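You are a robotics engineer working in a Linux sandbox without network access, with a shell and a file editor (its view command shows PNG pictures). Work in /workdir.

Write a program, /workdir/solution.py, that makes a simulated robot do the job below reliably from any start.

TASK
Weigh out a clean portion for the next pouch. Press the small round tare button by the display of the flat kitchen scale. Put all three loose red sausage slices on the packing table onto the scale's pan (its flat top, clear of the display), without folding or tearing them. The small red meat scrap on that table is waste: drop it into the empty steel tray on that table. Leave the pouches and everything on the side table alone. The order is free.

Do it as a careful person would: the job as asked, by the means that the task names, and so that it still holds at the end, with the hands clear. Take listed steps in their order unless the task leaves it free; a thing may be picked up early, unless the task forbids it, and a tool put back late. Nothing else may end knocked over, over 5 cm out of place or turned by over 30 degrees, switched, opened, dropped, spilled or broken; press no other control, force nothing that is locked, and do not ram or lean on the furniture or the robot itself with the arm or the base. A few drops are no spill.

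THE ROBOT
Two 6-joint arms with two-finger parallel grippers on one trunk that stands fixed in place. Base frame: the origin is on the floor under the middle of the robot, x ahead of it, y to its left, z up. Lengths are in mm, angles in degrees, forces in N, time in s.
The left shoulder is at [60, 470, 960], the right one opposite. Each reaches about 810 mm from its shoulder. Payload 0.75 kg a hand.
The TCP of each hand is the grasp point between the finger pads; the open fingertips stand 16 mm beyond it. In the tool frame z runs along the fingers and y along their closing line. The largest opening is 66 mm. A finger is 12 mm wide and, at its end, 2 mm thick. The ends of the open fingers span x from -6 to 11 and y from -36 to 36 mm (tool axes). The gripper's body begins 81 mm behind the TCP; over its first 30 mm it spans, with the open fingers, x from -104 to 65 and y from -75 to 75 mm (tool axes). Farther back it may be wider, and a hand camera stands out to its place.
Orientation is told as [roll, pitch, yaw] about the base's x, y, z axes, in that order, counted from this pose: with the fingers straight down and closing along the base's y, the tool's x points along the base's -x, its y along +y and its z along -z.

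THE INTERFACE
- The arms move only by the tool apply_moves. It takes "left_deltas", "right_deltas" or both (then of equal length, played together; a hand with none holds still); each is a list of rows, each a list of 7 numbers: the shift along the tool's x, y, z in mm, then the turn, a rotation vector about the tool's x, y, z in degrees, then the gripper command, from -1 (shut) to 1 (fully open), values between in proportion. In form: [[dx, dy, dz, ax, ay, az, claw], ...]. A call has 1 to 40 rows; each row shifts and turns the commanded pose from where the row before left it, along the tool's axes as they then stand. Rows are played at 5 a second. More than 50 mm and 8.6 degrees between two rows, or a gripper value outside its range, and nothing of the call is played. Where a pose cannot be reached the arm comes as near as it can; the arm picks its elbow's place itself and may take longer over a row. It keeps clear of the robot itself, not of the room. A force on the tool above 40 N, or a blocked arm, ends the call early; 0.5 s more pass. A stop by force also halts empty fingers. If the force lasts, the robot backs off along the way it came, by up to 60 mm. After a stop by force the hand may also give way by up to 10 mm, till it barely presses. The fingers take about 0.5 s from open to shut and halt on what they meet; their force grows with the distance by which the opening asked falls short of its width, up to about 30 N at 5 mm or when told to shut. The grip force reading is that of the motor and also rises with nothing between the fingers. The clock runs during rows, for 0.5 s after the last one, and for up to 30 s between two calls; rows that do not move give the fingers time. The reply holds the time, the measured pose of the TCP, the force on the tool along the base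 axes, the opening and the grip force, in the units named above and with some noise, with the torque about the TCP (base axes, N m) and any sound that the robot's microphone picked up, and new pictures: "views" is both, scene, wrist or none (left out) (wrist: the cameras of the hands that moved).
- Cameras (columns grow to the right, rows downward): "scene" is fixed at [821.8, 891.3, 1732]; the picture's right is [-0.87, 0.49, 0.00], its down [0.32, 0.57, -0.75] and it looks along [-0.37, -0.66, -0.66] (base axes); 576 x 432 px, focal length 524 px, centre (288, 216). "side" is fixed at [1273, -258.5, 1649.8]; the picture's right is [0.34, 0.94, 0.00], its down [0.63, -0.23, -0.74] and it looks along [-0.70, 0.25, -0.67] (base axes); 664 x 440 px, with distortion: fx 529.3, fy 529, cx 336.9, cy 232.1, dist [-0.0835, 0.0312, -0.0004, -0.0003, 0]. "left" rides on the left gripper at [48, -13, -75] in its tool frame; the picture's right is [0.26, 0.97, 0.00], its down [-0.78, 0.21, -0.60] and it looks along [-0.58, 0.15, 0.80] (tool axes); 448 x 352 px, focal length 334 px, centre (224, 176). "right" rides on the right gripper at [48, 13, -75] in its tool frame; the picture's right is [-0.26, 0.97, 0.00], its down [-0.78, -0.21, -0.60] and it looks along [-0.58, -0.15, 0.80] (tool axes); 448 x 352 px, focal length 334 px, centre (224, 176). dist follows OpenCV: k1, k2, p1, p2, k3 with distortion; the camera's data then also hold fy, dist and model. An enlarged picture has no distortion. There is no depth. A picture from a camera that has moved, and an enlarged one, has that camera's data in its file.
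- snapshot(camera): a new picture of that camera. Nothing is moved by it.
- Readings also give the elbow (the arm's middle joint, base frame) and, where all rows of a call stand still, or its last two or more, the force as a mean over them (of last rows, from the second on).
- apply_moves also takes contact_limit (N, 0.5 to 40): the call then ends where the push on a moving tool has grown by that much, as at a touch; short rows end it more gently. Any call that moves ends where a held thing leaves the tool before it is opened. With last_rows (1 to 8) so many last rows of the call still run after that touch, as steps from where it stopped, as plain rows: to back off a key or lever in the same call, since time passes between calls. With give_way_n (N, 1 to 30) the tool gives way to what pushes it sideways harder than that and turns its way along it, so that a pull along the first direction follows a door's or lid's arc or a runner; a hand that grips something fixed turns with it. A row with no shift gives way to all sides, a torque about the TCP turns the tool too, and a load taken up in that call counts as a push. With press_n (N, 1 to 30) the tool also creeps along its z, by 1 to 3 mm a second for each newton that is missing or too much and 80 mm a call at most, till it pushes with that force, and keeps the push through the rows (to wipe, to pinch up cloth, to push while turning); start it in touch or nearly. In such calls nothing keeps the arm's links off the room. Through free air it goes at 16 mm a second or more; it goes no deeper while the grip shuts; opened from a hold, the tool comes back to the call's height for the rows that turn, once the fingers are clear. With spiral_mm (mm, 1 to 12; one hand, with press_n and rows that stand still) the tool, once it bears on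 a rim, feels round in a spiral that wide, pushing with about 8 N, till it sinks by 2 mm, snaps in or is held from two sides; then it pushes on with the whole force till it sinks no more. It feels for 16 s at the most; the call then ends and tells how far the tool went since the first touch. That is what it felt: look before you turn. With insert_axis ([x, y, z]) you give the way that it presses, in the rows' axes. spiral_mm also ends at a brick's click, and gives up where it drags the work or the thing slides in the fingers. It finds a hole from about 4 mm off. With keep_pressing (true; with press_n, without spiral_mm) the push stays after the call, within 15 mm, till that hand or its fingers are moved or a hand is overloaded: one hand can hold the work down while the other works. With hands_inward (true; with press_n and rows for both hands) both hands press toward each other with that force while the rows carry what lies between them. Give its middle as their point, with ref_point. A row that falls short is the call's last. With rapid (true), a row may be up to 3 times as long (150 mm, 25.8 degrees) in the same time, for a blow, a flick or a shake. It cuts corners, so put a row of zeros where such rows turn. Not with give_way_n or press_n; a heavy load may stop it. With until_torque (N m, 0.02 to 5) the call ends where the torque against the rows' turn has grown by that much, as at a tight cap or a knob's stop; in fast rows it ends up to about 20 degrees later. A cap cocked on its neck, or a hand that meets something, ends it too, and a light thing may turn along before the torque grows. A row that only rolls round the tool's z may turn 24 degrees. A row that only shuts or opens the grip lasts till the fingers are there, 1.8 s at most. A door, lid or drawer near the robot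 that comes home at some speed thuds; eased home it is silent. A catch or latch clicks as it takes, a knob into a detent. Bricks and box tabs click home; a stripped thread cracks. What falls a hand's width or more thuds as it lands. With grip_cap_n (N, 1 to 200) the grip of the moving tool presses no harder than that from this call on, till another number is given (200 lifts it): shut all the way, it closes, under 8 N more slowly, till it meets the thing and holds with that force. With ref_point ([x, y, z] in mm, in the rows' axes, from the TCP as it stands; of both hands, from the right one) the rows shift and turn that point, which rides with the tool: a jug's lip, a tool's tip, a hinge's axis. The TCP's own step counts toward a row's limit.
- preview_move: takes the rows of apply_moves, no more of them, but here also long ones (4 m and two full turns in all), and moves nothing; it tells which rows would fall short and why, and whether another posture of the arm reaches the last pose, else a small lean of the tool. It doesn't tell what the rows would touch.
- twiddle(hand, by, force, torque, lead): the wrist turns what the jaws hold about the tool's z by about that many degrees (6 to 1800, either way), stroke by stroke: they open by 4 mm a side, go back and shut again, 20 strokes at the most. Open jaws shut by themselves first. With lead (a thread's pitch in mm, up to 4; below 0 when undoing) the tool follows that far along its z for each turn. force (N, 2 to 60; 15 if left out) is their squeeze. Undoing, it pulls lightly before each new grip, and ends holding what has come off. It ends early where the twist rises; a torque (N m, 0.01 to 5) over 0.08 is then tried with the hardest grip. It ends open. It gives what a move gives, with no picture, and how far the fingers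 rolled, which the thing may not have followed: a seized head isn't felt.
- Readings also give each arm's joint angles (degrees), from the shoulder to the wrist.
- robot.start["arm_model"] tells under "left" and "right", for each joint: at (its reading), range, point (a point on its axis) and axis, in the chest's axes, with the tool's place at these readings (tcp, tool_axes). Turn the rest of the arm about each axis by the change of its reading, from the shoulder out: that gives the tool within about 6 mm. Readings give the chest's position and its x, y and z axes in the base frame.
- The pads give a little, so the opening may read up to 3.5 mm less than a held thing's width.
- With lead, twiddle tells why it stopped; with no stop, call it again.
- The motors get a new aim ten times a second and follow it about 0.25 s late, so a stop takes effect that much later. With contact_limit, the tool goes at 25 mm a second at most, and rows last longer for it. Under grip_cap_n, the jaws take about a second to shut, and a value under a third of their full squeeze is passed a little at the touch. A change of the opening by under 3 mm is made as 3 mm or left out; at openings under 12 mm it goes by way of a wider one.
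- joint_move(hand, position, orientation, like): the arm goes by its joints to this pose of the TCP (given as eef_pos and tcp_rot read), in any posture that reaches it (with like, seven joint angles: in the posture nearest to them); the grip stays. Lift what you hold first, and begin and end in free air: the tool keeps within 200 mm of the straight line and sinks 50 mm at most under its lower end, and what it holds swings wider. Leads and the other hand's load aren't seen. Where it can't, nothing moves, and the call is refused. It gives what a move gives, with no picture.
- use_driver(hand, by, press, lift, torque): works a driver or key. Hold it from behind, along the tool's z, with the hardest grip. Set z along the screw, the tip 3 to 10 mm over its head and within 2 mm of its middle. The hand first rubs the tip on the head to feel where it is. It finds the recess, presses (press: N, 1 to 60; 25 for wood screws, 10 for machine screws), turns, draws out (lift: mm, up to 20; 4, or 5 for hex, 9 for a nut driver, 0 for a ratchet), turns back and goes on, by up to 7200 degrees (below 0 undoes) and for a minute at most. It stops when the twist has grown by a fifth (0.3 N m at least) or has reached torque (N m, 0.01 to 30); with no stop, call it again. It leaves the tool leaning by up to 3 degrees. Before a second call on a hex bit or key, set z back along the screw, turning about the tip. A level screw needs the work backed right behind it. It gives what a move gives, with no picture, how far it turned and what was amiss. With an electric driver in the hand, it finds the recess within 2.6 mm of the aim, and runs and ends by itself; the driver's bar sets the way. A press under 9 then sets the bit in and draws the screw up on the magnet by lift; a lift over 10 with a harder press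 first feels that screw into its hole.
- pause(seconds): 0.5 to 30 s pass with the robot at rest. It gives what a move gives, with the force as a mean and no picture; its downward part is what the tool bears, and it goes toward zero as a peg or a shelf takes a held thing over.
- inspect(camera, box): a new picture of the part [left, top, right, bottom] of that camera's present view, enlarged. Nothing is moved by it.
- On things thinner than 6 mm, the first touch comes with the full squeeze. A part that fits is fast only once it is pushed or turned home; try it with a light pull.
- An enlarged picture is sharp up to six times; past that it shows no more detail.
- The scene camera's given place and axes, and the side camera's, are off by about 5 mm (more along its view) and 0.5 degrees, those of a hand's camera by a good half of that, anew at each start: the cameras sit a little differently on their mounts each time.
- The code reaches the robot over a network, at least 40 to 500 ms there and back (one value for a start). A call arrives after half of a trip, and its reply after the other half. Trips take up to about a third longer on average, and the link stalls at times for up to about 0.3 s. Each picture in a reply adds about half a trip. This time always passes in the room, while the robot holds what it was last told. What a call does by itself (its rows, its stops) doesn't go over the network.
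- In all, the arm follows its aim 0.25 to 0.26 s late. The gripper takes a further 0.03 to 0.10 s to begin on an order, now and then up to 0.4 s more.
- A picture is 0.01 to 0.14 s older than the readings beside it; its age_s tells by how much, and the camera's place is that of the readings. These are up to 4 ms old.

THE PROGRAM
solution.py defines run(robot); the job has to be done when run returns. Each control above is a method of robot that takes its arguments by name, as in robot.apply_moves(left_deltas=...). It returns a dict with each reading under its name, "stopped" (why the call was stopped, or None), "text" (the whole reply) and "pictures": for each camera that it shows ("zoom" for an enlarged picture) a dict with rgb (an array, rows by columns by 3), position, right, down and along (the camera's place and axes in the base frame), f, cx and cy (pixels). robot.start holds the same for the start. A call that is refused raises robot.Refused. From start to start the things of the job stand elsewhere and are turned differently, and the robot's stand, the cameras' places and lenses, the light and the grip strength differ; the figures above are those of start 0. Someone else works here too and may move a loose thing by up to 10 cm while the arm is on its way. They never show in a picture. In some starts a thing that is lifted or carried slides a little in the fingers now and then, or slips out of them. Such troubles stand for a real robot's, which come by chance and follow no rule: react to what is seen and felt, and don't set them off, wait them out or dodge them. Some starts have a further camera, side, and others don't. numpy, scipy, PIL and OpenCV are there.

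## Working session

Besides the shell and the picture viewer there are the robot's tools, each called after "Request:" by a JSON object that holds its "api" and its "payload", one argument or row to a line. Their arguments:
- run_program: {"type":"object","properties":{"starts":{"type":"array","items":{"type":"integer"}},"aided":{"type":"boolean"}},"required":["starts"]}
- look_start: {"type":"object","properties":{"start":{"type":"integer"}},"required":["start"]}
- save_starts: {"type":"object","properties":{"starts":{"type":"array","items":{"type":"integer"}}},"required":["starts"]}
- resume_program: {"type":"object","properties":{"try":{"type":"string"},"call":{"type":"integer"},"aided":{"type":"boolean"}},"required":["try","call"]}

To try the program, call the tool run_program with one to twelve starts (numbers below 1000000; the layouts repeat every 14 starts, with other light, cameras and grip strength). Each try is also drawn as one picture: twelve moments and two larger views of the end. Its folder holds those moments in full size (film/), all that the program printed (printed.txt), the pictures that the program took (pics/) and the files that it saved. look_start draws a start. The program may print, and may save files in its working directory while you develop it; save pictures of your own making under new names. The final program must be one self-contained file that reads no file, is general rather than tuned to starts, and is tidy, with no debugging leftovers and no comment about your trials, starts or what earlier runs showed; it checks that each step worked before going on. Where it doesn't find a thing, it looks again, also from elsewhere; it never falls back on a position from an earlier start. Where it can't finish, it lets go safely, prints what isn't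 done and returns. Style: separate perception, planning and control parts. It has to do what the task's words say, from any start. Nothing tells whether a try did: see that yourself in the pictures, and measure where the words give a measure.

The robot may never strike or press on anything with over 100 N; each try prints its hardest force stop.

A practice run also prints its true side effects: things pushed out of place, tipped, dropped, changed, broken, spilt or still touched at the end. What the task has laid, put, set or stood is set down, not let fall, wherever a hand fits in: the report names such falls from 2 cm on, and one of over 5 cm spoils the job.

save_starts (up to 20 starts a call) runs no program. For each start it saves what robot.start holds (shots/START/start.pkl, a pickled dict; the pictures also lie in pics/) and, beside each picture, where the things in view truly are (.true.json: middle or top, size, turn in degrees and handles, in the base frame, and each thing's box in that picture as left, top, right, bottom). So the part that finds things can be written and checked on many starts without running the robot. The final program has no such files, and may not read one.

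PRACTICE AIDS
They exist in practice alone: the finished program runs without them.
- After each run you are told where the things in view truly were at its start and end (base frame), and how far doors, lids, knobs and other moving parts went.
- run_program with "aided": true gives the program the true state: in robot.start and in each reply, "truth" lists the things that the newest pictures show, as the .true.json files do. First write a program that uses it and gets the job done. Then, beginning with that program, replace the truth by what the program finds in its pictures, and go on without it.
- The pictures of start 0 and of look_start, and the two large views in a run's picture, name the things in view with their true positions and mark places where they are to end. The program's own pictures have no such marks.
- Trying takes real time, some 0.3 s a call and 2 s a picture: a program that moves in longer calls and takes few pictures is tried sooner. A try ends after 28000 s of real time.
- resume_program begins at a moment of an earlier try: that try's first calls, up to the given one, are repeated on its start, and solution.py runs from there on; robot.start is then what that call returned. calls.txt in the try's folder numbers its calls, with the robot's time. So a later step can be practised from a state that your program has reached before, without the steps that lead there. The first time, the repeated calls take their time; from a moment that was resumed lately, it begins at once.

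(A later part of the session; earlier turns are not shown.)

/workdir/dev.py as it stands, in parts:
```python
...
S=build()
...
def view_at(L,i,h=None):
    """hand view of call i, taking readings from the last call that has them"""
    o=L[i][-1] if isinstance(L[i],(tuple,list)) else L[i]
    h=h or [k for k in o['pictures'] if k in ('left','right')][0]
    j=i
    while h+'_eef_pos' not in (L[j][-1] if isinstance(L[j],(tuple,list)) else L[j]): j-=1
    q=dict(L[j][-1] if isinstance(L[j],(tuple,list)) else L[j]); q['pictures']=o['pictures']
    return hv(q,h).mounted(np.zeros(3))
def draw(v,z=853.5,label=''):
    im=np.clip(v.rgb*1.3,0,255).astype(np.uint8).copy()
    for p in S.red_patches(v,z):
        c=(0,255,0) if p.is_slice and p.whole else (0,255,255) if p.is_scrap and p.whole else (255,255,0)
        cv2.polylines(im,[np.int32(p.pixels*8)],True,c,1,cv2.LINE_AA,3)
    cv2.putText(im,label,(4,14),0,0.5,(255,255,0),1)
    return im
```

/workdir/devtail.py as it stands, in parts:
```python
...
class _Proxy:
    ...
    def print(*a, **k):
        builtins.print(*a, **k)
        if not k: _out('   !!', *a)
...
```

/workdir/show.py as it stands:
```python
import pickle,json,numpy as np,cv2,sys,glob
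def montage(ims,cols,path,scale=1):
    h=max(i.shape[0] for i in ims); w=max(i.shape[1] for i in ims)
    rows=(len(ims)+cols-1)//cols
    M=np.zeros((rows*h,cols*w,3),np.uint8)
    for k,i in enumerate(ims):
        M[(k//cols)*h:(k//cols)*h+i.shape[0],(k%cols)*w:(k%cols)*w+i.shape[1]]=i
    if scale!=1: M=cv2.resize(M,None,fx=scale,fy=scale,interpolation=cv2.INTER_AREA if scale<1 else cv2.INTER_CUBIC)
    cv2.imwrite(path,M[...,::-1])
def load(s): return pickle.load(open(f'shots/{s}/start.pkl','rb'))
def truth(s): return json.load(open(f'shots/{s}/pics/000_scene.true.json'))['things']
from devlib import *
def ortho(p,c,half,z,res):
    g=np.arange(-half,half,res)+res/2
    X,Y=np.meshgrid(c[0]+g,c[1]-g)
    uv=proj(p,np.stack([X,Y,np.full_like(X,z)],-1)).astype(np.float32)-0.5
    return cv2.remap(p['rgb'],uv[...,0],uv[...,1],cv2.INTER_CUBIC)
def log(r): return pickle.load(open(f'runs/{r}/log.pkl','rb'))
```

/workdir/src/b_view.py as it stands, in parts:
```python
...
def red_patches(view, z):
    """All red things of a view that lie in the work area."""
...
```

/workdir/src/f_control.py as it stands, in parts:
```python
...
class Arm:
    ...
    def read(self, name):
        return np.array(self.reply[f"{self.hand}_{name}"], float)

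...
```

Request:
{"api": "run_program", "payload": {
  "starts": [0,1,2,3],
  "aided": true
}}

```text
start 0: the program ran to its end; ended at 276 s after 219 calls; force stops 0; side effects: none; picture: runs/013_start0/film.png
truly, at the start (base frame, mm): kitchen scale tare button middle [631.0, 285.0, 869.0], slid to -0.0 (shut 0.0, open 2.0); loose sausage slice middle [388.0, 190.0, 855.0]; kitchen scale pan top [527.0, 230.0, 868.0], turned 90.0 degrees; loose sausage slice middle [389.0, 270.0, 854.0]; loose sausage slice middle [360.0, 340.0, 853.0]; sausage scrap middle [492.0, -213.0, 852.0], turned -76.0 degrees; steel tray middle [586.0, -343.0, 870.0], turned 6.0 degrees; slice of the part-filled pouch middle [400.0, -111.0, 861.0]; slice of the part-filled pouch middle [407.0, -104.0, 854.0]; part-filled pouch middle [418.0, -68.0, 861.0]; slice of the part-filled pouch middle [426.0, -96.0, 862.0]; slice of the part-filled pouch middle [428.0, -78.0, 854.0]; slice of the part-filled pouch middle [445.0, -75.0, 862.0]; slice of the part-filled pouch middle [451.0, -55.0, 854.0]; slice of the part-filled pouch middle [462.0, -51.0, 861.0]; sealed sausage pack middle [595.0, 795.0, 894.0], turned 4.0 degrees
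truly, at the end (base frame, mm): kitchen scale tare button middle [631.0, 285.0, 869.0], slid to -0.0 (shut 0.0, open 2.0); loose sausage slice middle [522.0, 188.0, 873.0]; kitchen scale pan top [527.0, 230.0, 868.0], turned 90.0 degrees; loose sausage slice middle [524.0, 235.0, 872.0]; loose sausage slice middle [527.0, 276.0, 871.0]; steel tray middle [586.0, -343.0, 870.0], turned 6.0 degrees; slice of the part-filled pouch middle [400.0, -111.0, 861.0]; slice of the part-filled pouch middle [407.0, -104.0, 854.0]; part-filled pouch middle [418.0, -68.0, 861.0]; slice of the part-filled pouch middle [426.0, -96.0, 862.0]; slice of the part-filled pouch middle [428.0, -78.0, 854.0]; slice of the part-filled pouch middle [445.0, -75.0, 862.0]; slice of the part-filled pouch middle [451.0, -55.0, 854.0]; slice of the part-filled pouch middle [462.0, -51.0, 861.0]; sealed sausage pack middle [595.0, 795.0, 894.0], turned 4.0 degrees; sealed sausage pack middle [598.0, 708.0, 865.0], turned -173.0 degrees
truly, parts that move: kitchen scale tare button slides from 0 (shut) to 2 (open) mm: -0 at the start, -0 to 2 on the way, -0 at the end
Done: tared, three slices on the pan, scrap in the tray.

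start 1: the program ran to its end; ended at 276 s after 251 calls; force stops 0; side effects: none; picture: runs/013_start1/film.png
truly, at the start (base frame, mm): kitchen scale tare button middle [631.0, 335.0, 869.0], slid to -0.0 (shut 0.0, open 2.0); loose sausage slice middle [388.0, 240.0, 855.0]; kitchen scale pan top [527.0, 280.0, 868.0], turned 90.0 degrees; loose sausage slice middle [389.0, 320.0, 854.0]; loose sausage slice middle [360.0, 390.0, 853.0]; sausage scrap middle [322.0, -227.0, 852.0], turned -79.0 degrees; steel tray middle [491.0, -261.0, 870.0], turned 180.0 degrees; slice of the part-filled pouch middle [400.0, -61.0, 861.0]; slice of the part-filled pouch middle [407.0, -54.0, 854.0]; slice of the part-filled pouch middle [426.0, -46.0, 862.0]; part-filled pouch middle [418.0, -18.0, 861.0]; slice of the part-filled pouch middle [428.0, -28.0, 854.0]; slice of the part-filled pouch middle [445.0, -25.0, 862.0]; slice of the part-filled pouch middle [462.0, -1.0, 861.0]; sealed sausage pack middle [598.0, 758.0, 865.0], turned -173.0 degrees; sealed sausage pack middle [595.0, 845.0, 894.0], turned 4.0 degrees
truly, at the end (base frame, mm): kitchen scale tare button middle [631.0, 334.0, 869.0], slid to -0.0 (shut 0.0, open 2.0); loose sausage slice middle [523.0, 239.0, 873.0]; kitchen scale pan top [527.0, 278.0, 868.0], turned 91.0 degrees; loose sausage slice middle [524.0, 288.0, 872.0]; loose sausage slice middle [524.0, 330.0, 871.0]; sausage scrap middle [320.0, -227.0, 853.0], turned -78.0 degrees; steel tray middle [498.0, -264.0, 870.0], turned -179.0 degrees; slice of the part-filled pouch middle [400.0, -61.0, 861.0]; slice of the part-filled pouch middle [407.0, -54.0, 854.0]; slice of the part-filled pouch middle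 [426.0, -46.0, 862.0]; part-filled pouch middle [418.0, -18.0, 861.0]; slice of the part-filled pouch middle [428.0, -28.0, 854.0]; slice of the part-filled pouch middle [445.0, -25.0, 862.0]; slice of the part-filled pouch middle [462.0, -1.0, 861.0]; sealed sausage pack middle [598.0, 758.0, 865.0], turned -173.0 degrees; sealed sausage pack middle [595.0, 845.0, 894.0], turned 4.0 degrees
truly, parts that move: kitchen scale tare button slides from 0 (shut) to 2 (open) mm: -0 at the start, -0 to 2 on the way, -0 at the end
slices: the thing is not between the fingers
slices: the thing is not where it was seen
scrap: the thing is not where it was seen
scrap: the scrap is not in the fingers
scrap: the thing is not where it was seen
scrap: the thing is not where it was seen
scrap: the thing is not where it was seen
scrap: the thing is not where it was seen
scrap: the thing is not where it was seen
scrap: the thing is not where it was seen
scrap: the thing is not where it was seen
Not done: dropping the scrap into the tray

start 2: the program ran to its end; ended at 256 s after 209 calls; force stops 0; side effects: none; picture: runs/013_start2/film.png
truly, at the start (base frame, mm): kitchen scale tare button middle [631.0, 335.0, 869.0], slid to -0.0 (shut 0.0, open 2.0); loose sausage slice middle [388.0, 240.0, 855.0]; kitchen scale pan top [527.0, 280.0, 868.0], turned 90.0 degrees; loose sausage slice middle [389.0, 320.0, 854.0]; loose sausage slice middle [360.0, 390.0, 853.0]; sausage scrap middle [324.0, -162.0, 852.0], turned -63.0 degrees; steel tray middle [520.0, -280.0, 870.0], turned -169.0 degrees; slice of the part-filled pouch middle [400.0, -61.0, 861.0]; slice of the part-filled pouch middle [426.0, -46.0, 862.0]; part-filled pouch middle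 [418.0, -18.0, 861.0]; slice of the part-filled pouch middle [428.0, -28.0, 854.0]; slice of the part-filled pouch middle [445.0, -25.0, 862.0]; slice of the part-filled pouch middle [451.0, -5.0, 854.0]; slice of the part-filled pouch middle [462.0, -1.0, 861.0]; sealed sausage pack middle [595.0, 845.0, 894.0], turned 4.0 degrees; sealed sausage pack middle [598.0, 758.0, 865.0], turned -173.0 degrees
truly, at the end (base frame, mm): kitchen scale tare button middle [631.0, 335.0, 869.0], slid to -0.0 (shut 0.0, open 2.0); loose sausage slice middle [520.0, 239.0, 873.0]; kitchen scale pan top [527.0, 280.0, 868.0], turned 90.0 degrees; loose sausage slice middle [522.0, 289.0, 872.0]; loose sausage slice middle [522.0, 337.0, 871.0]; sausage scrap middle [324.0, -162.0, 852.0], turned -63.0 degrees; steel tray middle [520.0, -280.0, 870.0], turned -169.0 degrees; slice of the part-filled pouch middle [400.0, -61.0, 861.0]; slice of the part-filled pouch middle [426.0, -46.0, 862.0]; part-filled pouch middle [418.0, -18.0, 861.0]; slice of the part-filled pouch middle [428.0, -28.0, 854.0]; slice of the part-filled pouch middle [445.0, -25.0, 862.0]; slice of the part-filled pouch middle [451.0, -5.0, 854.0]; slice of the part-filled pouch middle [462.0, -1.0, 861.0]; sealed sausage pack middle [595.0, 845.0, 894.0], turned 4.0 degrees; sealed sausage pack middle [598.0, 758.0, 865.0], turned -173.0 degrees
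truly, parts that move: kitchen scale tare button slides from 0 (shut) to 2 (open) mm: -0 at the start, -0 to 2 on the way, -0 at the end
slices: the thing is not where it was seen
scrap: the thing is not where it was seen
scrap: the thing is not where it was seen
scrap: the thing is not where it was seen
scrap: the thing is not where it was seen
scrap: the thing is not where it was seen
scrap: the thing is not where it was seen
scrap: the thing is not where it was seen
scrap: the thing is not where it was seen
scrap: the thing is not where it was seen
Not done: dropping the scrap into the tray

start 3: the program ran to its end; ended at 265 s after 241 calls; force stops 0; side effects: none; picture: runs/013_start3/film.png
truly, at the start (base frame, mm): kitchen scale tare button middle [631.0, 285.0, 869.0], slid to -0.0 (shut 0.0, open 2.0); loose sausage slice middle [388.0, 190.0, 855.0]; kitchen scale pan top [527.0, 230.0, 868.0], turned 90.0 degrees; loose sausage slice middle [389.0, 270.0, 854.0]; loose sausage slice middle [360.0, 340.0, 853.0]; sausage scrap middle [468.0, -301.0, 852.0], turned -178.0 degrees; steel tray middle [628.0, -223.0, 870.0], turned 94.0 degrees; slice of the part-filled pouch middle [400.0, -111.0, 861.0]; slice of the part-filled pouch middle [407.0, -104.0, 854.0]; slice of the part-filled pouch middle [426.0, -96.0, 862.0]; part-filled pouch middle [418.0, -68.0, 861.0]; slice of the part-filled pouch middle [428.0, -78.0, 854.0]; slice of the part-filled pouch middle [445.0, -75.0, 862.0]; slice of the part-filled pouch middle [451.0, -54.0, 854.0]; slice of the part-filled pouch middle [462.0, -51.0, 861.0]; sealed sausage pack middle [595.0, 795.0, 894.0], turned 4.0 degrees
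truly, at the end (base frame, mm): kitchen scale tare button middle [631.0, 285.0, 869.0], slid to -0.0 (shut 0.0, open 2.0); loose sausage slice middle [524.0, 187.0, 873.0]; kitchen scale pan top [527.0, 230.0, 868.0], turned 90.0 degrees; loose sausage slice middle [524.0, 233.0, 872.0]; loose sausage slice middle [527.0, 275.0, 871.0]; sausage scrap middle [633.0, -238.0, 857.0], turned -152.0 degrees; steel tray middle [628.0, -223.0, 870.0], turned 94.0 degrees; slice of the part-filled pouch middle [400.0, -111.0, 861.0]; slice of the part-filled pouch middle [407.0, -104.0, 854.0]; slice of the part-filled pouch middle [426.0, -96.0, 862.0]; part-filled pouch middle [418.0, -68.0, 861.0]; slice of the part-filled pouch middle [428.0, -78.0, 854.0]; slice of the part-filled pouch middle [445.0, -75.0, 862.0]; slice of the part-filled pouch middle [451.0, -54.0, 854.0]; slice of the part-filled pouch middle [462.0, -51.0, 861.0]; sealed sausage pack middle [595.0, 795.0, 894.0], turned 4.0 degrees
truly, parts that move: kitchen scale tare button slides from 0 (shut) to 2 (open) mm: -0 at the start, -0 to 2 on the way, -0 at the end
slices: the thing is not where it was seen
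slices: the thing is not where it was seen
slices: the thing is not where it was seen
slices: the thing is not where it was seen
Done: tared, three slices on the pan, scrap in the tray.
```

```bash
cd /workdir && cat > why.py <<'E'
"""why.py RUN... : the pictures just before each trouble"""
from dev import *
import re
ims=[]; mx=int(os.environ.get('MAX',4))
for r in sys.argv[1:]:
    L=log(r); lines=open(f'runs/{r}/out.txt').read().splitlines(); last=None; n=0
    for k,l in enumerate(lines):
        m=re.match(r'(\d+) ',l)
        if m and ('left' in L[int(m[1])][2].get('pictures',{}) or 'right' in L[int(m[1])][2].get('pictures',{})): last=int(m[1])
        if l.startswith('   !!') and 'one:' not in l and n<mx:
            n+=1; print(r,last,l)
            v=view_at(L,last); ims.append(draw(v,label=f'{r[4:]} {last} {l[6:40]}'))
            for p in S.red_patches(v,853.5): print('     ',p.centre,f'{p.length:.0f}x{p.width:.0f} whole {p.whole} rag {p.raggedness:.3f} sol {p.solidity:.2f}')
montage(ims,4,'v/a.png',1)
E
python3 why.py 013_start1 013_start2 013_start3
```

```text
013_start1 47    !! slices: the thing is not between the fingers
      [397.2 231.6] 70x36 whole False rag 0.117 sol 0.99
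      [418.4 285.4] 19x6 whole False rag 0.102 sol 0.99
      [449.6   4. ] 33x9 whole False rag 0.137 sol 0.95
013_start1 145    !! slices: the thing is not where it was seen
      [557.6 307. ] 104x35 whole True rag 0.042 sol 0.99
      [554.3 252.6] 109x36 whole True rag 0.054 sol 0.98
013_start1 202    !! scrap: the thing is not where it was seen
      [447.2  22.4] 58x21 whole True rag 0.079 sol 0.92
      [414.2   9.6] 50x44 whole True rag 0.101 sol 0.67
013_start1 217    !! scrap: the scrap is not in the fingers
      [ 320.7 -224.9] 18x9 whole False rag 0.050 sol 0.97
013_start2 131    !! slices: the thing is not where it was seen
      [357.7 381. ] 57x24 whole True rag 0.026 sol 0.89
      [544.2 260. ] 100x40 whole True rag 0.031 sol 0.98
      [548.2 201.5] 113x48 whole True rag 0.027 sol 0.98
      [387.8 -81.5] 49x25 whole False rag 0.113 sol 0.95
      [441.7 -30.7] 32x30 whole False rag 0.158 sol 0.86
      [413.  -51.5] 41x24 whole False rag 0.114 sol 0.79
013_start2 183    !! scrap: the thing is not where it was seen
      [455.9   8.4] 60x23 whole True rag 0.076 sol 0.88
      [423.6  -7.7] 47x42 whole True rag 0.154 sol 0.73
013_start2 186    !! scrap: the thing is not where it was seen
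      [437.9  -3. ] 84x53 whole True rag 0.108 sol 0.71
013_start2 189    !! scrap: the thing is not where it was seen
      [438.2  -2.7] 84x53 whole True rag 0.107 sol 0.70
013_start3 75    !! slices: the thing is not where it was seen
      [411.5 250.4] 28x13 whole False rag 0.160 sol 0.98
      [511.6 177.8] 157x51 whole True rag 0.117 sol 0.80
013_start3 80    !! slices: the thing is not where it was seen
      [511.5 179. ] 155x45 whole True rag 0.075 sol 0.84
013_start3 132    !! slices: the thing is not where it was seen
      [347.6 363.5] 86x27 whole True rag 0.078 sol 0.68
      [535.  219.7] 98x36 whole True rag 0.031 sol 0.98
      [533.2 171.9] 108x40 whole True rag 0.030 sol 0.98
013_start3 138    !! slices: the thing is not where it was seen
      [356.6 348.1] 61x36 whole True rag 0.085 sol 0.95
      [539.2 220.1] 98x35 whole True rag 0.037 sol 0.98
      [537.1 171.1] 108x39 whole True rag 0.039 sol 0.98
```

View /workdir/v/a.png

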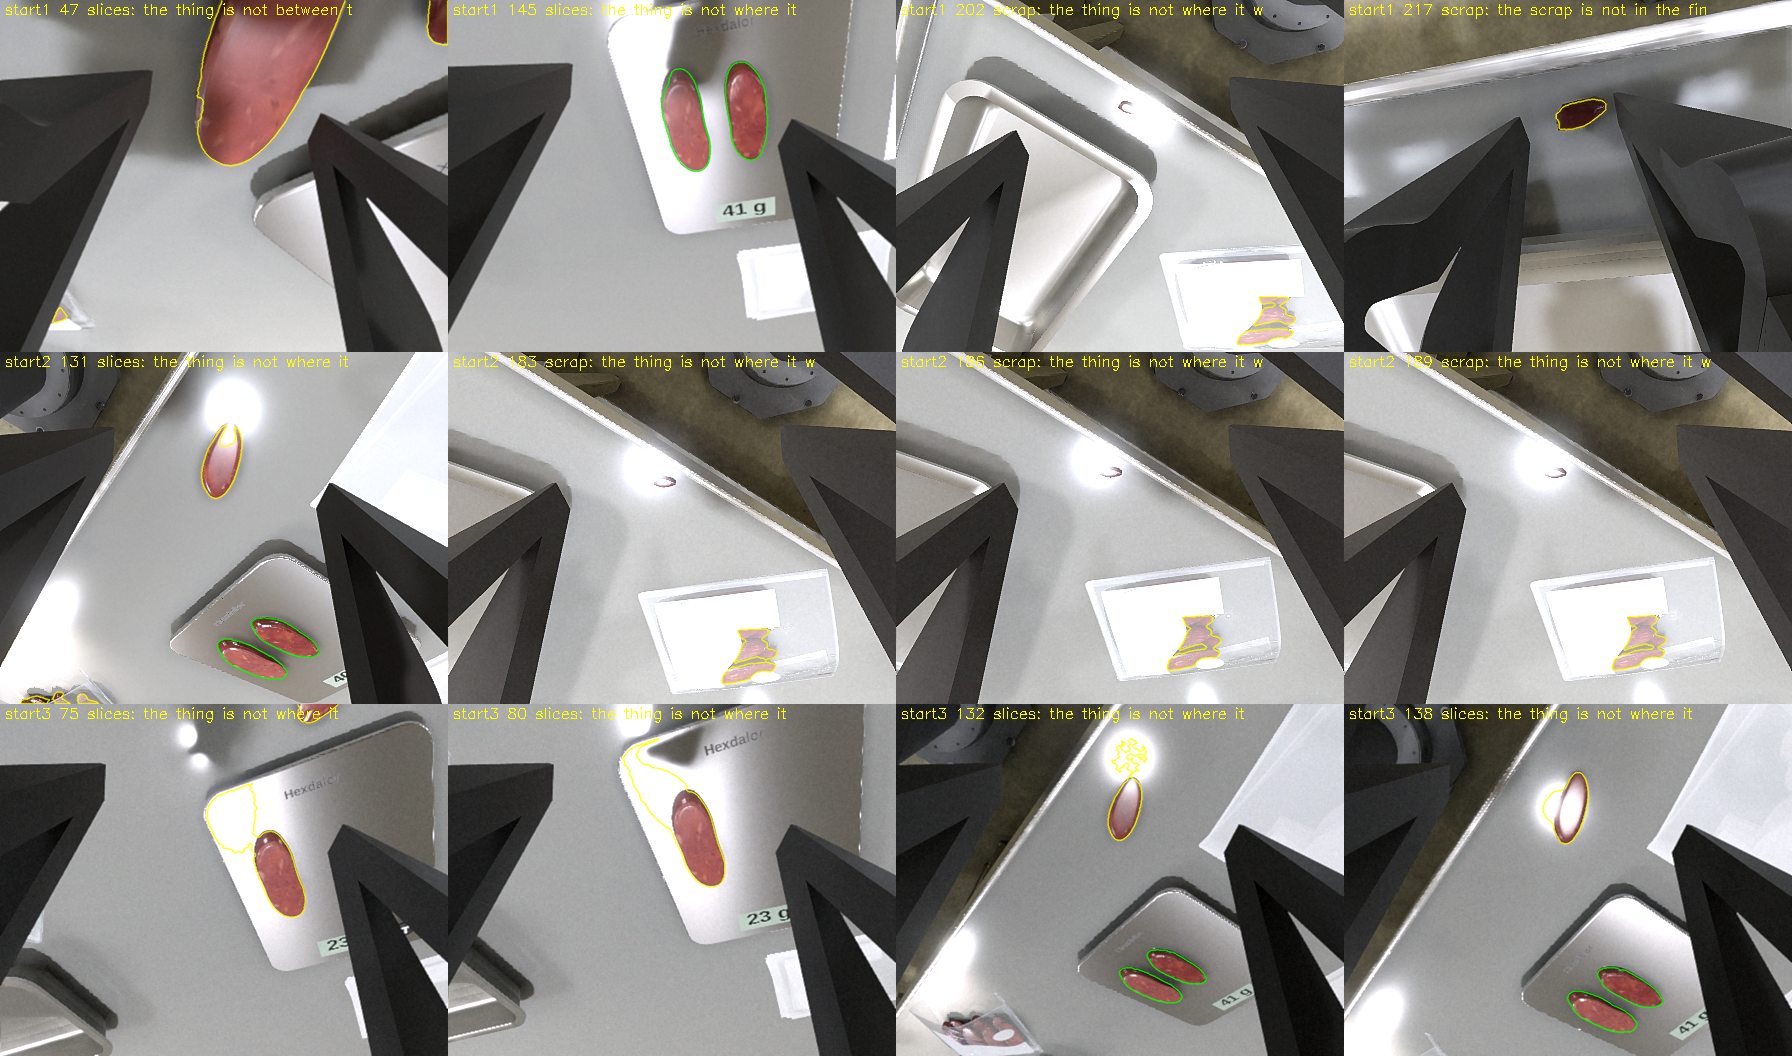

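```bash
cd /workdir && cat > lg.py <<'E'
import sys,re
r,a,b=sys.argv[1],int(sys.argv[2]),int(sys.argv[3]); on=False
for l in open(f'runs/{r}/out.txt'):
    m=re.match(r'(\d+) ',l)
    if m: on=a<=int(m[1])<=b
    if on:
        l=l.replace("None r [0 0 0 0 0 0] None None F None w None None  {'taken': ''}",'').replace("None l [0 0 0 0 0 0] None None F None w None None  {'taken': ''}",'').replace('move<','').replace(', ',' ')
        print(re.sub(r' +',' ',l.rstrip())[:190])
E
python3 lg.py 013_start1 1 60; echo; python3 lg.py 013_start1 200 226
```

```text
1 fixed_views<search<locate_scale<tare PIC
 # find_scale (Frame[544.2 281.5 868. ] 360.0 0.68)
2 travel<look<locate_scale 5.1 l [ -98.7 -472.2 -25. -1.5 -1.5 0.1] [416.1 256.6 1095.0] [0.9 -0.2 -0.1] F [-14.4 9.5 -10.1] w 65.9 0.1
3 travel<look<locate_scale 5.9 l [-2.6 -1.9 26. 0.9 0.2 -0.1] [421.0 252.3 1075.9] [0.3 -0.6 -0.1] F [1.6 -2.5 6.0] w 65.9 0.1 PIC [([388.0 240.0 855.0] 859.0 [856.0 852.0 851.0 858.0])]
 # find_scale (Frame[577.5 295.9 868. ] 360.8 0.72)
 # fit_scale (Frame[546.1 279.4 857.4] 359.4 [-4.5 5.1 0.2])
4 travel<tare 8.4 l [-58.6 67. 53. -2.3 -23.9 14.2] [495.6 310.8 1016.9] [5.8 -21.5 -15.4] F [17.2 -7.7 4.0] w 65.9 0.0
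5 travel<tare 9.4 l [ -5.5 4.8 -17.4 -0.1 -2.3 0.2] [495.3 315.8 1032.5] [6.3 -23.5 -16.3] F [9.0 -2.7 -2.9] w 65.9 0.1
6 travel<tare 10.2 l [10.5 -4.5 24.5 0. -0.3 -0.4] [497.3 315.4 1016.8] [6.0 -25.1 -15.7] F [10.3 -2.8 4.3] w 65.9 0.0 PIC
 # find_scale (Frame[546.4 274.2 857.4] 356.2 0.67)
 # fit_scale (Frame[547.3 270.3 867.5] 357.6 [-1. -2. -0.1])
7 tare 12.5 l [-35.7 -7.3 88.9 -0. 1.3 0.3] [559.1 299.9 952.8] [5.9 -23.9 -15.8] F [-15.6 5.8 -1.7] w 65.9 0.0 PIC
 # find_scale (Frame[540.2 274.9 867.5] 356.4 0.64)
 # fit_scale (Frame[545.9 271.8 866.8] 357.2 [-0.6 -1.6 -0.1])
8 tare 14.6 l [-51.2 36.5 58.8 -0.4 1.8 0.2] [637.1 319.7 922.5] [6.4 -22.6 -15.9] F [-20.7 6.9 -3.0] w 0.0 24.8
9 settle<tare 15.5 l [ 2.8 1.7 4.1 0.1 0.5 -0. ] [638.7 322.4 918.4] [6.2 -21.8 -15.9] F [-22.2 5.3 -3.1] w 0.0 24.4
10 settle<tare 16.4 l [ 1.9 -0.9 -0.3 -0.1 -0.3 -0.1] [638.3 322.3 916.4] [6.2 -21.8 -15.9] F [10.7 -2.7 4.6] w 0.0 24.5
11 settle<tare 17.3 l [ 1.6 -0.7 -0.2 -0.1 -0.3 -0.1] [636.8 322.7 911.7] [6.2 -21.6 -15.9] F [13.6 -4.1 3.2] w 0.0 24.1
12 sink<descend<press 18.4 l [ 2.9 -1.5 7.3 -0.1 -0.5 -0.1] [636.2 322.5 904.1] [6.3 -22.1 -15.4] F [13.5 -3.3 2.8] w 0.0 24.1
13 sink<descend<press 19.4 l [ 2.5 -1.2 7.5 0.2 -0. 0.4] [637.0 321.6 899.5] [6.3 -22.9 -15.6] F [11.1 -3.5 4.5] w 0.0 24.5
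14 sink<descend<press 20.3 l [ 2.6 -0.2 5. 0.1 0.8 0.3] [636.2 322.0 898.7] [6.4 -22.6 -16.0] F [-8.6 2.3 1.0] w 0.0 24.6
15 sink<descend<press 21.1 l [ 1.5 -0.3 4.6 0. 0.5 -0.1] [635.1 322.6 891.7] [6.5 -21.6 -15.9] F [-20.6 6.6 -1.2] w 0.0 24.7
16 sink<press<tare 22.0 l [-0.8 -0.4 2.4 0.2 -0.5 -0.1] [636.7 321.8 891.3] [6.4 -22.0 -15.9] F [-9.7 3.0 2.4] w 0.0 25.2
17 sink<press<tare 22.8 l [ 0.8 0. 1.8 0.1 -0.1 -0.1] [636.8 321.7 890.0] [6.4 -21.9 -15.9] F [-15.5 4.1 3.0] w 0.0 25.1
18 sink<press<tare 23.7 l [ 1. 0.1 1.8 0.1 -0.2 -0.1] [637.7 320.8 889.8] [5.8 -22.3 -15.6] F [-7.0 1.1 4.4] w 0.0 24.9
19 sink<press<tare 24.7 l [ 2. 0.8 1.4 -0.4 0.2 0.2] [638.9 320.7 888.2] [6.0 -22.7 -15.7] F [1.0 0.4 5.3] w 0.0 25.2 {'heard': 'click'}
20 sink<press<tare 25.5 l [ 3.1 0.6 1. -0.2 0.6 0.2] [638.9 320.5 888.0] [6.5 -22.8 -16.1] F [19.1 -6.5 9.0] w 0.0 24.6
21 sink<press<tare 26.4 l [ 3.2 0.8 1. 0.1 0.7 -0.2] [638.8 320.6 887.9] [6.2 -22.8 -15.9] F [10.1 -4.1 5.7] w 0.0 25.2
22 sink<press<tare 27.2 l [ 3.1 0.7 1. -0.1 0.7 -0. ] [637.4 321.2 888.2] [6.2 -22.4 -15.9] F [13.4 -3.6 7.1] w 0.0 25.1
23 sink<press<tare 28.1 l [ 1.6 0.4 1.6 -0.1 0.3 -0. ] [636.3 321.9 888.3] [6.2 -22.1 -15.8] F [5.6 -2.7 6.3] w 0.0 25.3
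24 sink<press<tare 28.9 l [ 0.5 0. 2. -0.1 0. 0. ] [635.9 322.2 888.1] [6.1 -21.9 -15.7] F [16.4 -6.3 10.1] w 0.0 24.3
25 sink<press<tare 29.8 l [ 0. -0.2 2.1 -0.1 -0.2 0.1] [635.9 322.1 888.1] [6.4 -21.9 -15.9] F [5.9 -3.9 11.1] w 0.0 25.0
26 sink<press<tare 30.6 l [ 0.7 -0.2 1.8 0. 0. 0. ] [636.0 322.1 888.0] [6.4 -21.9 -16.0] F [10.5 -5.1 14.3] w 0.0 24.5
27 sink<press<tare 31.5 l [ 0.7 -0.2 1.8 0. 0. 0. ] [636.1 322.2 887.8] [6.4 -22.0 -15.8] F [12.9 -5.0 17.0] w 0.0 24.5
28 rise<tare 32.8 l [-25.3 7. -62.3 0. 0. 0. ] [629.3 326.0 912.3] [6.8 -17.7 -15.6] F [-2.4 0.3 -8.4] w 0.0 24.7
29 rise<tare 33.8 l [-18.6 1.8 -31.2 0.5 -4.3 -0.3] [634.7 323.3 943.9] [6.6 -21.4 -15.9] F [-0.7 -0.3 -7.3] w 0.0 24.5
30 rise<tare 34.7 l [-3. -0.3 -3.1 0.2 -0.6 -0.2] [637.5 321.8 949.6] [6.4 -22.2 -15.7] F [-3.1 0.6 -7.8] w 0.0 25.1
31 rise<travel<look 35.7 l [-14.6 4. -35.4 0. 0. 0. ] [638.6 322.2 986.9] [6.3 -22.3 -15.7] F [-0.6 0.6 -8.7] w 0.0 24.4
32 travel<look<locate_scale 38.2 l [ 173.3 -86.7 -155.3 -2.2 20.1 -12.5] [419.5 253.8 1097.1] [5.3 -5.6 -1.1] F [16.2 -10.7 8.4] w 65.9 0.0
33 travel<look<locate_scale 39.3 l [ 2.6 -3.1 38.5 0.1 2.2 0. ] [416.2 254.3 1059.8] [5.4 -3.1 -1.4] F [14.7 -11.2 6.7] w 65.9 0.0 PIC [([388.0 240.0 855.0] 859.0 [856.0 852.0 851.0 858.0])]
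 # find_scale (Frame[554.1 276.1 868. ] 358.1 0.79)
 # fit_scale (Frame[547.6 276.9 861. ] 358.8 [ 0.6 1.8 -0.1])
34 fixed_views<search<find_loose_slices<weigh PIC
35 travel<look<line_up 42.3 l [ 62.5 -30.8 -2.3 -3.7 9.9 33.8] [351.3 240.4 1059.5] [6.8 10.5 -33.0] F [14.5 -11.5 5.0] w 65.9 0.0
36 travel<look<line_up 43.1 l [-1.5 -5.8 28.4 -0.3 0.1 0.9] [344.7 240.2 1033.1] [6.9 11.1 -34.3] F [13.3 -11.4 5.5] w 65.9 0.0 PIC [([388.0 240.0 855.0] 859.0 [856.0 852.0 851.0 858.0])]
 # sight (Patch[391.8 236.2] 90.6x35.1 a-55 z853.5 0.00)
 # plan_slot ([528.7 233.3 861. ] 358.82)
 # plan_grasp Grasp y-55 l18 o51
37 travel<line_up<straddle 45.1 l [120.2 34.6 -31. 0.8 -30. 19.4] [275.6 348.9 1068.3] [7.7 -17.1 -57.3] F [6.9 -4.9 8.0] w 65.9 0.1
38 travel<line_up<straddle 46.2 l [ 6.9 -3. 31. 0.4 0.5 -0.2] [276.7 348.9 1042.8] [7.6 -17.9 -57.1] F [1.0 0.2 6.8] w 65.9 0.1 PIC
 # sight (Patch[377.7 248.1] 90.6x32.9 a-55 z853.5 0.00)
39 straddle<weigh 47.5 l [-15.6 -2.6 69.5 0.3 1.2 0.1] [300.5 321.9 982.8] [7.3 -17.2 -57.0] F [1.8 0.8 6.5] w 65.9 0.0 PIC
 # sight (Patch[379.4 239.9] 92.8x33.0 a-56 z853.5 0.00)
40 straddle<weigh 48.9 l [-38.4 0.6 68.1 0. 0.5 0.1] [335.4 283.1 922.2] [6.8 -15.5 -56.9] F [-9.1 6.7 -0.9] w 65.9 0.0 PIC
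 # sight (Patch[381.8 233.7] 94.9x33.4 a-58 z853.5 0.00)
 # fit_tilt [-5.2 -0.6 -0.2]
41 straddle<weigh 50.3 l [-75.4 7.4 24.8 -2.3 3.4 2.3] [388.6 222.8 917.3] [9.7 -12.2 -58.8] F [-10.1 9.3 -2.6] w 50.7 0.1
42 sink<descend<straddle 51.3 l [ 2.2 -3.1 7.3 0.2 0.4 0. ] [387.9 220.4 911.6] [9.5 -11.3 -58.8] F [-6.5 5.8 1.3] w 50.7 0.0
43 sink<descend<straddle 52.4 l [ 3.7 -1.2 7.3 -0. -0.5 -0.1] [388.5 219.2 906.4] [9.8 -12.3 -59.0] F [1.8 -2.1 6.6] w 50.7 0.0
44 sink<descend<straddle 53.4 l [ 5.1 -1.1 7. 0.2 0.5 -0.2] [385.9 221.9 898.3] [9.6 -12.0 -58.7] F [2.0 -2.9 6.9] w 50.7 0.2
45 sink<descend<straddle 54.5 l [ 1.5 -0.4 7.9 0.1 0.2 0.1] [386.9 222.8 891.5] [9.5 -11.7 -58.6] F [1.6 -2.6 5.2] w 50.7 0.0
46 sink<descend<straddle 55.4 l [ 1.2 -1.6 7.3 0. -0.1 0.1] [387.7 222.6 884.3] [9.5 -11.7 -58.7] F [2.7 -0.7 6.6] w 50.7 0.0
47 view<last_check<straddle<weigh PIC
 # shift_between [-0.6 10.2]
 !! slices: the thing is not between the fingers
48 rise<let_go 57.1 l [-19. 15.1 -90.5 0. 0. 0. ] [384.2 225.0 958.2] [8.8 -9.7 -58.6] F [-0.6 0.1 -9.6] w 50.7 0.0
49 rise<let_go 57.9 l [ -7.1 4.6 -18.3 -0.7 -2. -0.2] [387.3 222.0 979.0] [9.5 -11.6 -58.7] F [0.1 -0.3 -8.5] w 50.7 0.0
50 travel<look<locate_scale 60.6 l [ -28. 59.8 -102.4 -8.4 15.9 -54.9] [419.5 255.2 1104.7] [8.6 -5.9 -1.9] F [-15.0 10.5 -11.8] w 65.9 0.0
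51 travel<look<locate_scale 61.6 l [ 1.9 -8.7 41.8 -1.3 1.4 -0.2] [424.0 253.3 1067.8] [9.5 -4.8 -1.0] F [2.2 -2.0 6.9] w 65.9 0.1 PIC [([388.0 240.0 855.0] 859.0 [856.0 852.0 851.0 858.0])]
 # find_scale (Frame[547.2 256. 868. ] 360.0 0.71)
 # fit_scale (Frame[544.6 277.5 862.3] 358.7 [ 5.5 1.2 -0.1])
52 travel<look<line_up 64.0 l [ 63. -34.2 2.9 0.9 9.6 34.3] [357.3 234.1 1047.4] [7.5 11.4 -32.9] F [14.0 -12.4 4.6] w 65.9 0.1
53 travel<look<line_up 64.8 l [ 7.2 1.6 -12.1 0.4 -1.5 0.4] [352.7 236.8 1059.5] [6.9 10.3 -34.0] F [8.2 -6.3 -1.4] w 65.9 0.1
54 travel<look<line_up 65.7 l [-5.8 -3.1 27.9 -0. -0.3 -0.5] [352.5 237.2 1036.4] [6.9 9.9 -33.7] F [11.1 -11.2 5.2] w 65.9 0.0 PIC [([388.0 240.0 855.0] 859.0 [856.0 852.0 851.0 858.0])]
 # sight (Patch[389.7 237.2] 89.9x34.7 a-55 z853.5 0.00)
 # plan_slot ([525.6 233.9 862.3] 358.67)
 # plan_grasp Grasp y-55 l8 o44
55 travel<line_up<straddle 67.5 l [ 82.8 26.5 -22.1 -1. -19.7 20.2] [307.0 310.2 1064.8] [7.8 -7.8 -55.7] F [8.4 -7.3 6.8] w 65.9 0.0
56 travel<line_up<straddle 68.4 l [ 3.5 -2.7 29. 0.5 0.4 0.5] [307.1 311.9 1043.5] [7.5 -8.3 -56.3] F [1.9 -2.9 6.2] w 65.9 0.0 PIC
 # sight (Patch[383.3 241.3] 91.4x34.0 a-56 z853.5 0.00)
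57 straddle<weigh 69.7 l [-21.8 -2.5 66.9 0.1 1. -0.1] [330.0 290.4 981.8] [7.2 -7.5 -56.4] F [1.9 -0.7 7.7] w 65.9 0.2 PIC
 # sight (Patch[383.9 237.6] 91.9x34.0 a-57 z853.5 0.00)
58 straddle<weigh 71.1 l [-30.6 -1.3 58. -0.2 0.2 -0.3] [352.4 265.1 924.1] [7.3 -7.0 -55.7] F [-5.7 6.4 0.8] w 65.9 0.0 PIC [([388.0 240.0 855.0] 859.0 [856.0 852.0 851.0 858.0])]
 # sight (Patch[385.5 234.7] 92.7x33.9 a-58 z853.5 0.00)
 # fit_tilt [-2.6 -0.7 -0.3]
59 straddle<weigh 72.3 l [-49.7 7.7 13.8 -0.7 2.1 2. ] [388.8 227.8 915.8] [7.9 -4.6 -57.5] F [-10.0 9.1 -2.3] w 43.7 0.0
60 sink<descend<straddle 73.3 l [ 1.1 -1.1 7.9 -0.3 0. -0.1] [391.5 225.2 911.4] [8.6 -4.6 -57.6] F [-0.6 1.6 4.8] w 43.7 0.0

200 fixed_views<search<discard PIC
201 travel<look<line_up 228.0 r [ 19.7 -114.4 54.2 4.3 11.3 -42.9] [283.1 -229.0 1057.4] [0.4 13.0 43.0] F [11.5 11.4 4.6] w 65.9 0.1
202 travel<look<line_up 228.8 r [-1.3 -1.8 27. 0.4 -0.5 -0.1] [281.0 -233.7 1031.8] [0.1 12.6 43.5] F [10.9 12.1 4.4] w 65.9 0.2 PIC [([322.0 -227.0 852.0] None [])]
 !! scrap: the thing is not where it was seen
203 fixed_views<search<discard PIC
204 fixed_views<search<discard PIC
205 travel<look<line_up 230.7 r [ 6.5 0.2 -28.3 0. -0.1 0.4] [279.0 -237.6 1056.0] [-0.2 13.1 43.2] F [-1.9 -0.8 -9.5] w 65.9 0.1
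206 travel<look<line_up 231.6 r [-9.5 1.7 23.6 -0.2 -0.6 0.1] [282.6 -233.3 1041.6] [-0.2 11.2 42.9] F [6.3 5.7 6.2] w 65.9 0.1 PIC [([322.0 -227.0 852.0] None [])]
 # sight (Patch[ 306.8 -225.9] 13.0x10.0 a76 z852.5 0.00)
 # plan_grasp Grasp y1 l-15 o29
207 travel<line_up<straddle 234.4 r [ -6.8 25.3 -23.6 -9.7 3.7 40.7] [278.8 -207.3 1060.8] [0.3 14.9 1.4] F [-11.3 -9.7 -7.5] w 65.9 0.0
208 travel<line_up<straddle 235.3 r [-11.1 2.3 25.6 0.2 0.1 0.3] [283.9 -202.3 1040.6] [0.6 14.6 0.9] F [2.1 3.0 6.5] w 65.9 0.1 PIC
 # sight (Patch[ 307.7 -222.7] 17.0x9.6 a-79 z852.5 0.00)
209 straddle<discard 236.8 r [-25.9 -6.9 57.6 0.7 0.4 -0.2] [294.8 -208.5 976.7] [0.0 14.9 1.0] F [2.1 2.2 6.2] w 65.9 0.2 PIC [([322.0 -227.0 852.0] None [])]
 # sight (Patch[ 312.2 -224.9] 17.6x9.3 a-79 z852.5 0.00)
210 straddle<discard 238.2 r [-26.5 -9.2 45.2 0. 0.1 -0.1] [309.7 -218.1 927.0] [-0.1 15.1 1.1] F [1.9 2.8 6.1] w 65.9 0.0 PIC [([322.0 -227.0 852.0] None [])]
 # sight (Patch[ 316.1 -226.3] 17.7x9.4 a-80 z852.5 0.00)
 # fit_tilt [-1.8 -3.9 0.5]
211 straddle<discard 239.6 r [-21.9 -10.7 5.8 -1.9 3.8 -0.5] [326.3 -231.5 910.0] [1.4 19.2 1.6] F [-13.5 -7.6 -1.9] w 28.9 0.1
212 settle<straddle<discard 240.5 r [-3.3 3. -0.6 -0.5 -0.3 -0.1] [328.8 -229.3 909.5] [1.8 19.2 1.7] F [-11.2 -7.0 -0.9] w 28.9 0.1
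213 sink<descend<straddle 241.5 r [-3.3 0.6 7.3 -0.2 -0.3 0. ] [332.1 -226.6 905.0] [2.3 18.7 1.8] F [-4.0 -2.3 2.2] w 28.9 0.1
214 sink<descend<straddle 242.6 r [-0.1 -2.1 8.3 0.3 0.2 0.1] [332.0 -226.4 898.0] [2.5 18.4 1.7] F [3.7 1.9 5.8] w 28.9 0.0
215 sink<descend<straddle 243.7 r [-0.2 -2.3 8.3 0.5 0.5 0. ] [329.1 -228.7 889.0] [2.1 18.7 1.6] F [2.5 2.6 5.7] w 28.9 0.0
216 sink<descend<straddle 244.5 r [-2.8 -0. 6.8 0.2 0.2 -0.1] [328.8 -229.1 882.5] [1.9 19.0 1.7] F [0.4 1.2 4.4] w 28.9 0.1
217 view<last_check<straddle<discard PIC
 # shift_between [0.8 1.6]
218 settle<straddle<discard 245.7 r [-1.7 2.2 0. -0.1 -0.1 0. ] [328.1 -229.5 878.9] [1.6 19.5 1.7] F [-11.2 -8.9 0.4] w 28.9 0.5
219 settle<straddle<discard 246.6 r [-2.4 2.6 -0.3 -0.4 -0.6 -0. ] [328.8 -226.6 878.5] [1.5 19.0 1.4] F [-7.5 -7.0 4.4] w 29.2 0.5
220 sink<descend<straddle 247.5 r [-4. -0.4 6.8 -0.4 -0.1 -0.3] [331.4 -223.1 875.1] [2.3 18.4 1.7] F [-4.2 -1.4 7.9] w 29.2 0.3
221 sink<descend<straddle 248.4 r [-0.3 -3.9 4.4 0.3 0.5 0. ] [331.7 -223.0 874.7] [2.4 18.3 1.7] F [-1.8 2.0 14.4] w 28.9 0.0
222 shoulder_up<ease<straddle<discard 249.2 r [ 2.4 1.6 -11.4 -0.7 -0.9 -0.3] [331.1 -223.5 874.2] [2.5 18.4 2.0] F [8.7 9.4 3.2] w 28.9 0.0
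223 grip<drop_in_tray<discard 251.7 r [0. 0. 0. 0. 0. 0.] [333.2 -226.4 873.5] [2.7 18.3 2.3] F [7.6 5.8 1.0] w 0.0 10.1
224 grip<drop_in_tray<discard 252.7 r [0. 0. 0. 0. 0. 0.] [333.0 -226.5 873.4] [2.7 18.3 2.3] F [7.3 5.0 1.6] w 0.0 9.7
225 grip<drop_in_tray<discard 254.0 r [0. 0. 0. 0. 0. 0.] [333.0 -226.8 873.6] [2.6 18.2 2.4] F [2.0 1.2 -1.6] w 30.0 0.1
 !! scrap: the scrap is not in the fingers
226 rise<let_go 255.4 r [ 34.7 4.8 -105.4 0. 0. 0. ] [333.1 -227.5 975.2] [1.8 19.5 2.1] F [-1.7 -0.5 -8.9] w 30.0 0.0
```

```bash
cd /workdir && grep -h "held_slope\|shift_between\|fit_tilt\|plan_grasp" runs/013_start*/out.txt | tr -d '#' | tr -s ' ' | tr '\n' ';' | sed 's/; plan_grasp/\n/g'; echo; python3 - <<'E'
from dev import *
L=log('013_start1')
print([ (j['range']) for j in L[0][2]['arm_model']['right']['joints']] if 'joints' in L[0][2]['arm_model']['right'] else L[0][2]['arm_model']['right'])
for t in L[38][2]['truth'][:3]: print(t)
E
cat kin.py | head -40
```

```text
 plan_grasp Grasp y-55 l8 o51; fit_tilt [-1.1 -1.5 -0.4]; shift_between [0.6 1.3]; held_slope -6.00; held_slope -4.00
 Grasp y-57 l2 o49; fit_tilt [-2. -2.2 -0.7]; shift_between [0.8 1.2]; held_slope -2.00; held_slope -2.00
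 Grasp y-69 l0 o39; fit_tilt [-2.4 -2.1 0.3]; shift_between [0.9 0.7]; held_slope -4.00; held_slope 0.00
 Grasp y107 l0 o26; fit_tilt [-2.7 -1.7 -0.9]; shift_between [-0.2 1. ]
 Grasp y-55 l18 o51; fit_tilt [-5.2 -0.6 -0.2]; shift_between [-0.6 10.2]
 Grasp y-55 l8 o44; fit_tilt [-2.6 -0.7 -0.3]; shift_between [2.7 3.5]; held_slope -4.00; held_slope -4.00
 Grasp y-59 l5 o49; fit_tilt [-4.5 -3.1 0.8]; shift_between [1.3 5.7]; held_slope -4.00; held_slope 0.00
 Grasp y-69 l0 o40; fit_tilt [-4.9 -5.3 1.5]; shift_between [0.8 4.2]; held_slope -4.00; held_slope -4.00
 Grasp y1 l-15 o29; fit_tilt [-1.8 -3.9 0.5]; shift_between [0.8 1.6]
 Grasp y-53 l5 o52; fit_tilt [-0.5 -1.1 0.5]; shift_between [-0.6 -1.4]; held_slope -4.00; held_slope -4.00
 Grasp y-54 l5 o49; fit_tilt [-0.1 -0.2 0.3]; shift_between [-0.6 -0.9]; held_slope -2.00; held_slope -2.00
 Grasp y-64 l0 o40
 Grasp y-65 l-10 o40; fit_tilt [ 0.2 -0.3 -0. ]; shift_between [ 0.4 -0.8]; held_slope -2.00; held_slope -2.00
 Grasp y-55 l10 o51; fit_tilt [-0.9 -0.7 -0.3]; shift_between [0.8 1.1]; held_slope -4.00; held_slope -4.00
 Grasp y-58 l2 o49; fit_tilt [-1.2 -1.8 0.3]; shift_between [0.4 1. ]; held_slope -2.00; held_slope -2.00
 Grasp y-68 l0 o40
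 Grasp y-68 l-10 o40
 Grasp y-68 l10 o39; fit_tilt [-1.8 -2.6 0.4]; shift_between [0.8 1.5]; held_slope -6.00; held_slope -4.00
 Grasp y4 l0 o25; fit_tilt [-1.1 0.9 -0.6]; shift_between [ 0.4 -0. ];
{'at': [59.86, 12.39, 0.0, 64.36, 0.13, 104.0, 59.74], 'range': [[-175.0, 175.0], [-104.0, 70.0], [0.0, 0.0], [2.0, 178.0], [-175.0, 175.0], [-105.0, 126.0], [-175.0, 175.0]], 'point': [[60.0, -470.0, -48.1], [60.0, -470.0, 0.0], [60.0, -470.0, 0.0], [121.5, -364.0, 280.2], [219.3, -195.7, 326.0], [268.2, -111.5, 349.0], [267.3, -112.6, 244.2]], 'axis': [[0.0, 0.0, 1.0], [-0.8648, 0.5022, 0.0], [0.0, 0.0, 0.0], [-0.8648, 0.5022, 0.0], [0.4888, 0.8418, 0.2291], [-0.865, 0.5017, 0.0023], [-0.0086, -0.0103, -0.9999]], 'slides': [False, False, False, False, False, False, False], 'tcp': [266.5, -113.5, 149.2], 'tool_axes': [[-1.0, -0.0017, 0.0079], [-0.0018, 0.9999, -0.0103], [-0.0078, -0.0103, -0.9999]]}
{'name': 'kitchen scale tare button', 'centre': [631.0, 335.0, 869.0], 'handles': [[631.0, 335.0, 871.0]], 'moves': 'slides', 'axis': [0.0, 0.0, -1.0], 'now': -0.0, 'shut_open': [0.0, 2.0]}
{'name': 'loose sausage slice', 'centre': [388.0, 240.0, 855.0], 'corners': [[419.0, 215.0, 856.0], [374.0, 277.0, 852.0], [359.0, 272.0, 851.0], [409.0, 203.0, 858.0]], 'top_z': 859.0}
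{'name': 'kitchen scale pan', 'top': [527.0, 280.0, 868.0], 'size': [146.0, 140.0], 'yaw': 90.0}
from show import *
from scipy.optimize import least_squares
class K:
    def __init__(s,start,h):
        m=start['arm_model'][h]; s.m=m; s.c=np.array(start['chest position']); s.J=[0,1,3,4,5,6]
    def fk(s,q):
        m=s.m; p=np.array(m['tcp'],float); R=np.array(m['tool_axes']).T
        for j in s.J[::-1]:
            a=np.array(m['axis'][j]); Q=Rot.from_rotvec(a/np.linalg.norm(a)*np.radians(q[j]-m['at'][j])).as_matrix(); o=np.array(m['point'][j])
            p=o+Q@(p-o); R=Q@R
        return p+s.c,R
    def ik(s,p,R,q0):
        def f(x):
            q=np.zeros(7); q[s.J]=x; a,B=s.fk(q); return np.r_[a-p,200*Rot.from_matrix(B@R.T).as_rotvec()]
        q=np.zeros(7); q[s.J]=least_squares(f,np.array(q0)[s.J]).x; return q
if __name__=='__main__':
    np.set_printoptions(suppress=True,precision=2,linewidth=200)
    for r in ('004_start1','005_start3'):
        L=log(r); k=K(L[0][2],'left'); p=np.array(L[0][2]['left_eef_pos']); R=rmat(L[0][2]['left_tcp_rot']); qp=np.array(L[0][2]['left_joint angles'])
        for t,a,o in L[1:20]:
            if 'left_deltas' not in a: continue
            for row in a['left_deltas']: p=p+R@row[:3]; R=R@Rot.from_rotvec(np.radians(row[3:6])).as_matrix()
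            q=k.ik(np.array(o['left_eef_pos']),rmat(o['left_tcp_rot']),o['left_joint angles']); qc=k.ik(p,R,q)
            print(t,'dq',(q-qp)[k.J].round(1),'lag(meas-cmd)',(q-qc)[k.J],'fkerr',abs(k.fk(o['left_joint angles'])[0]-o['left_eef_pos']).max().round(1)); qp=q
```

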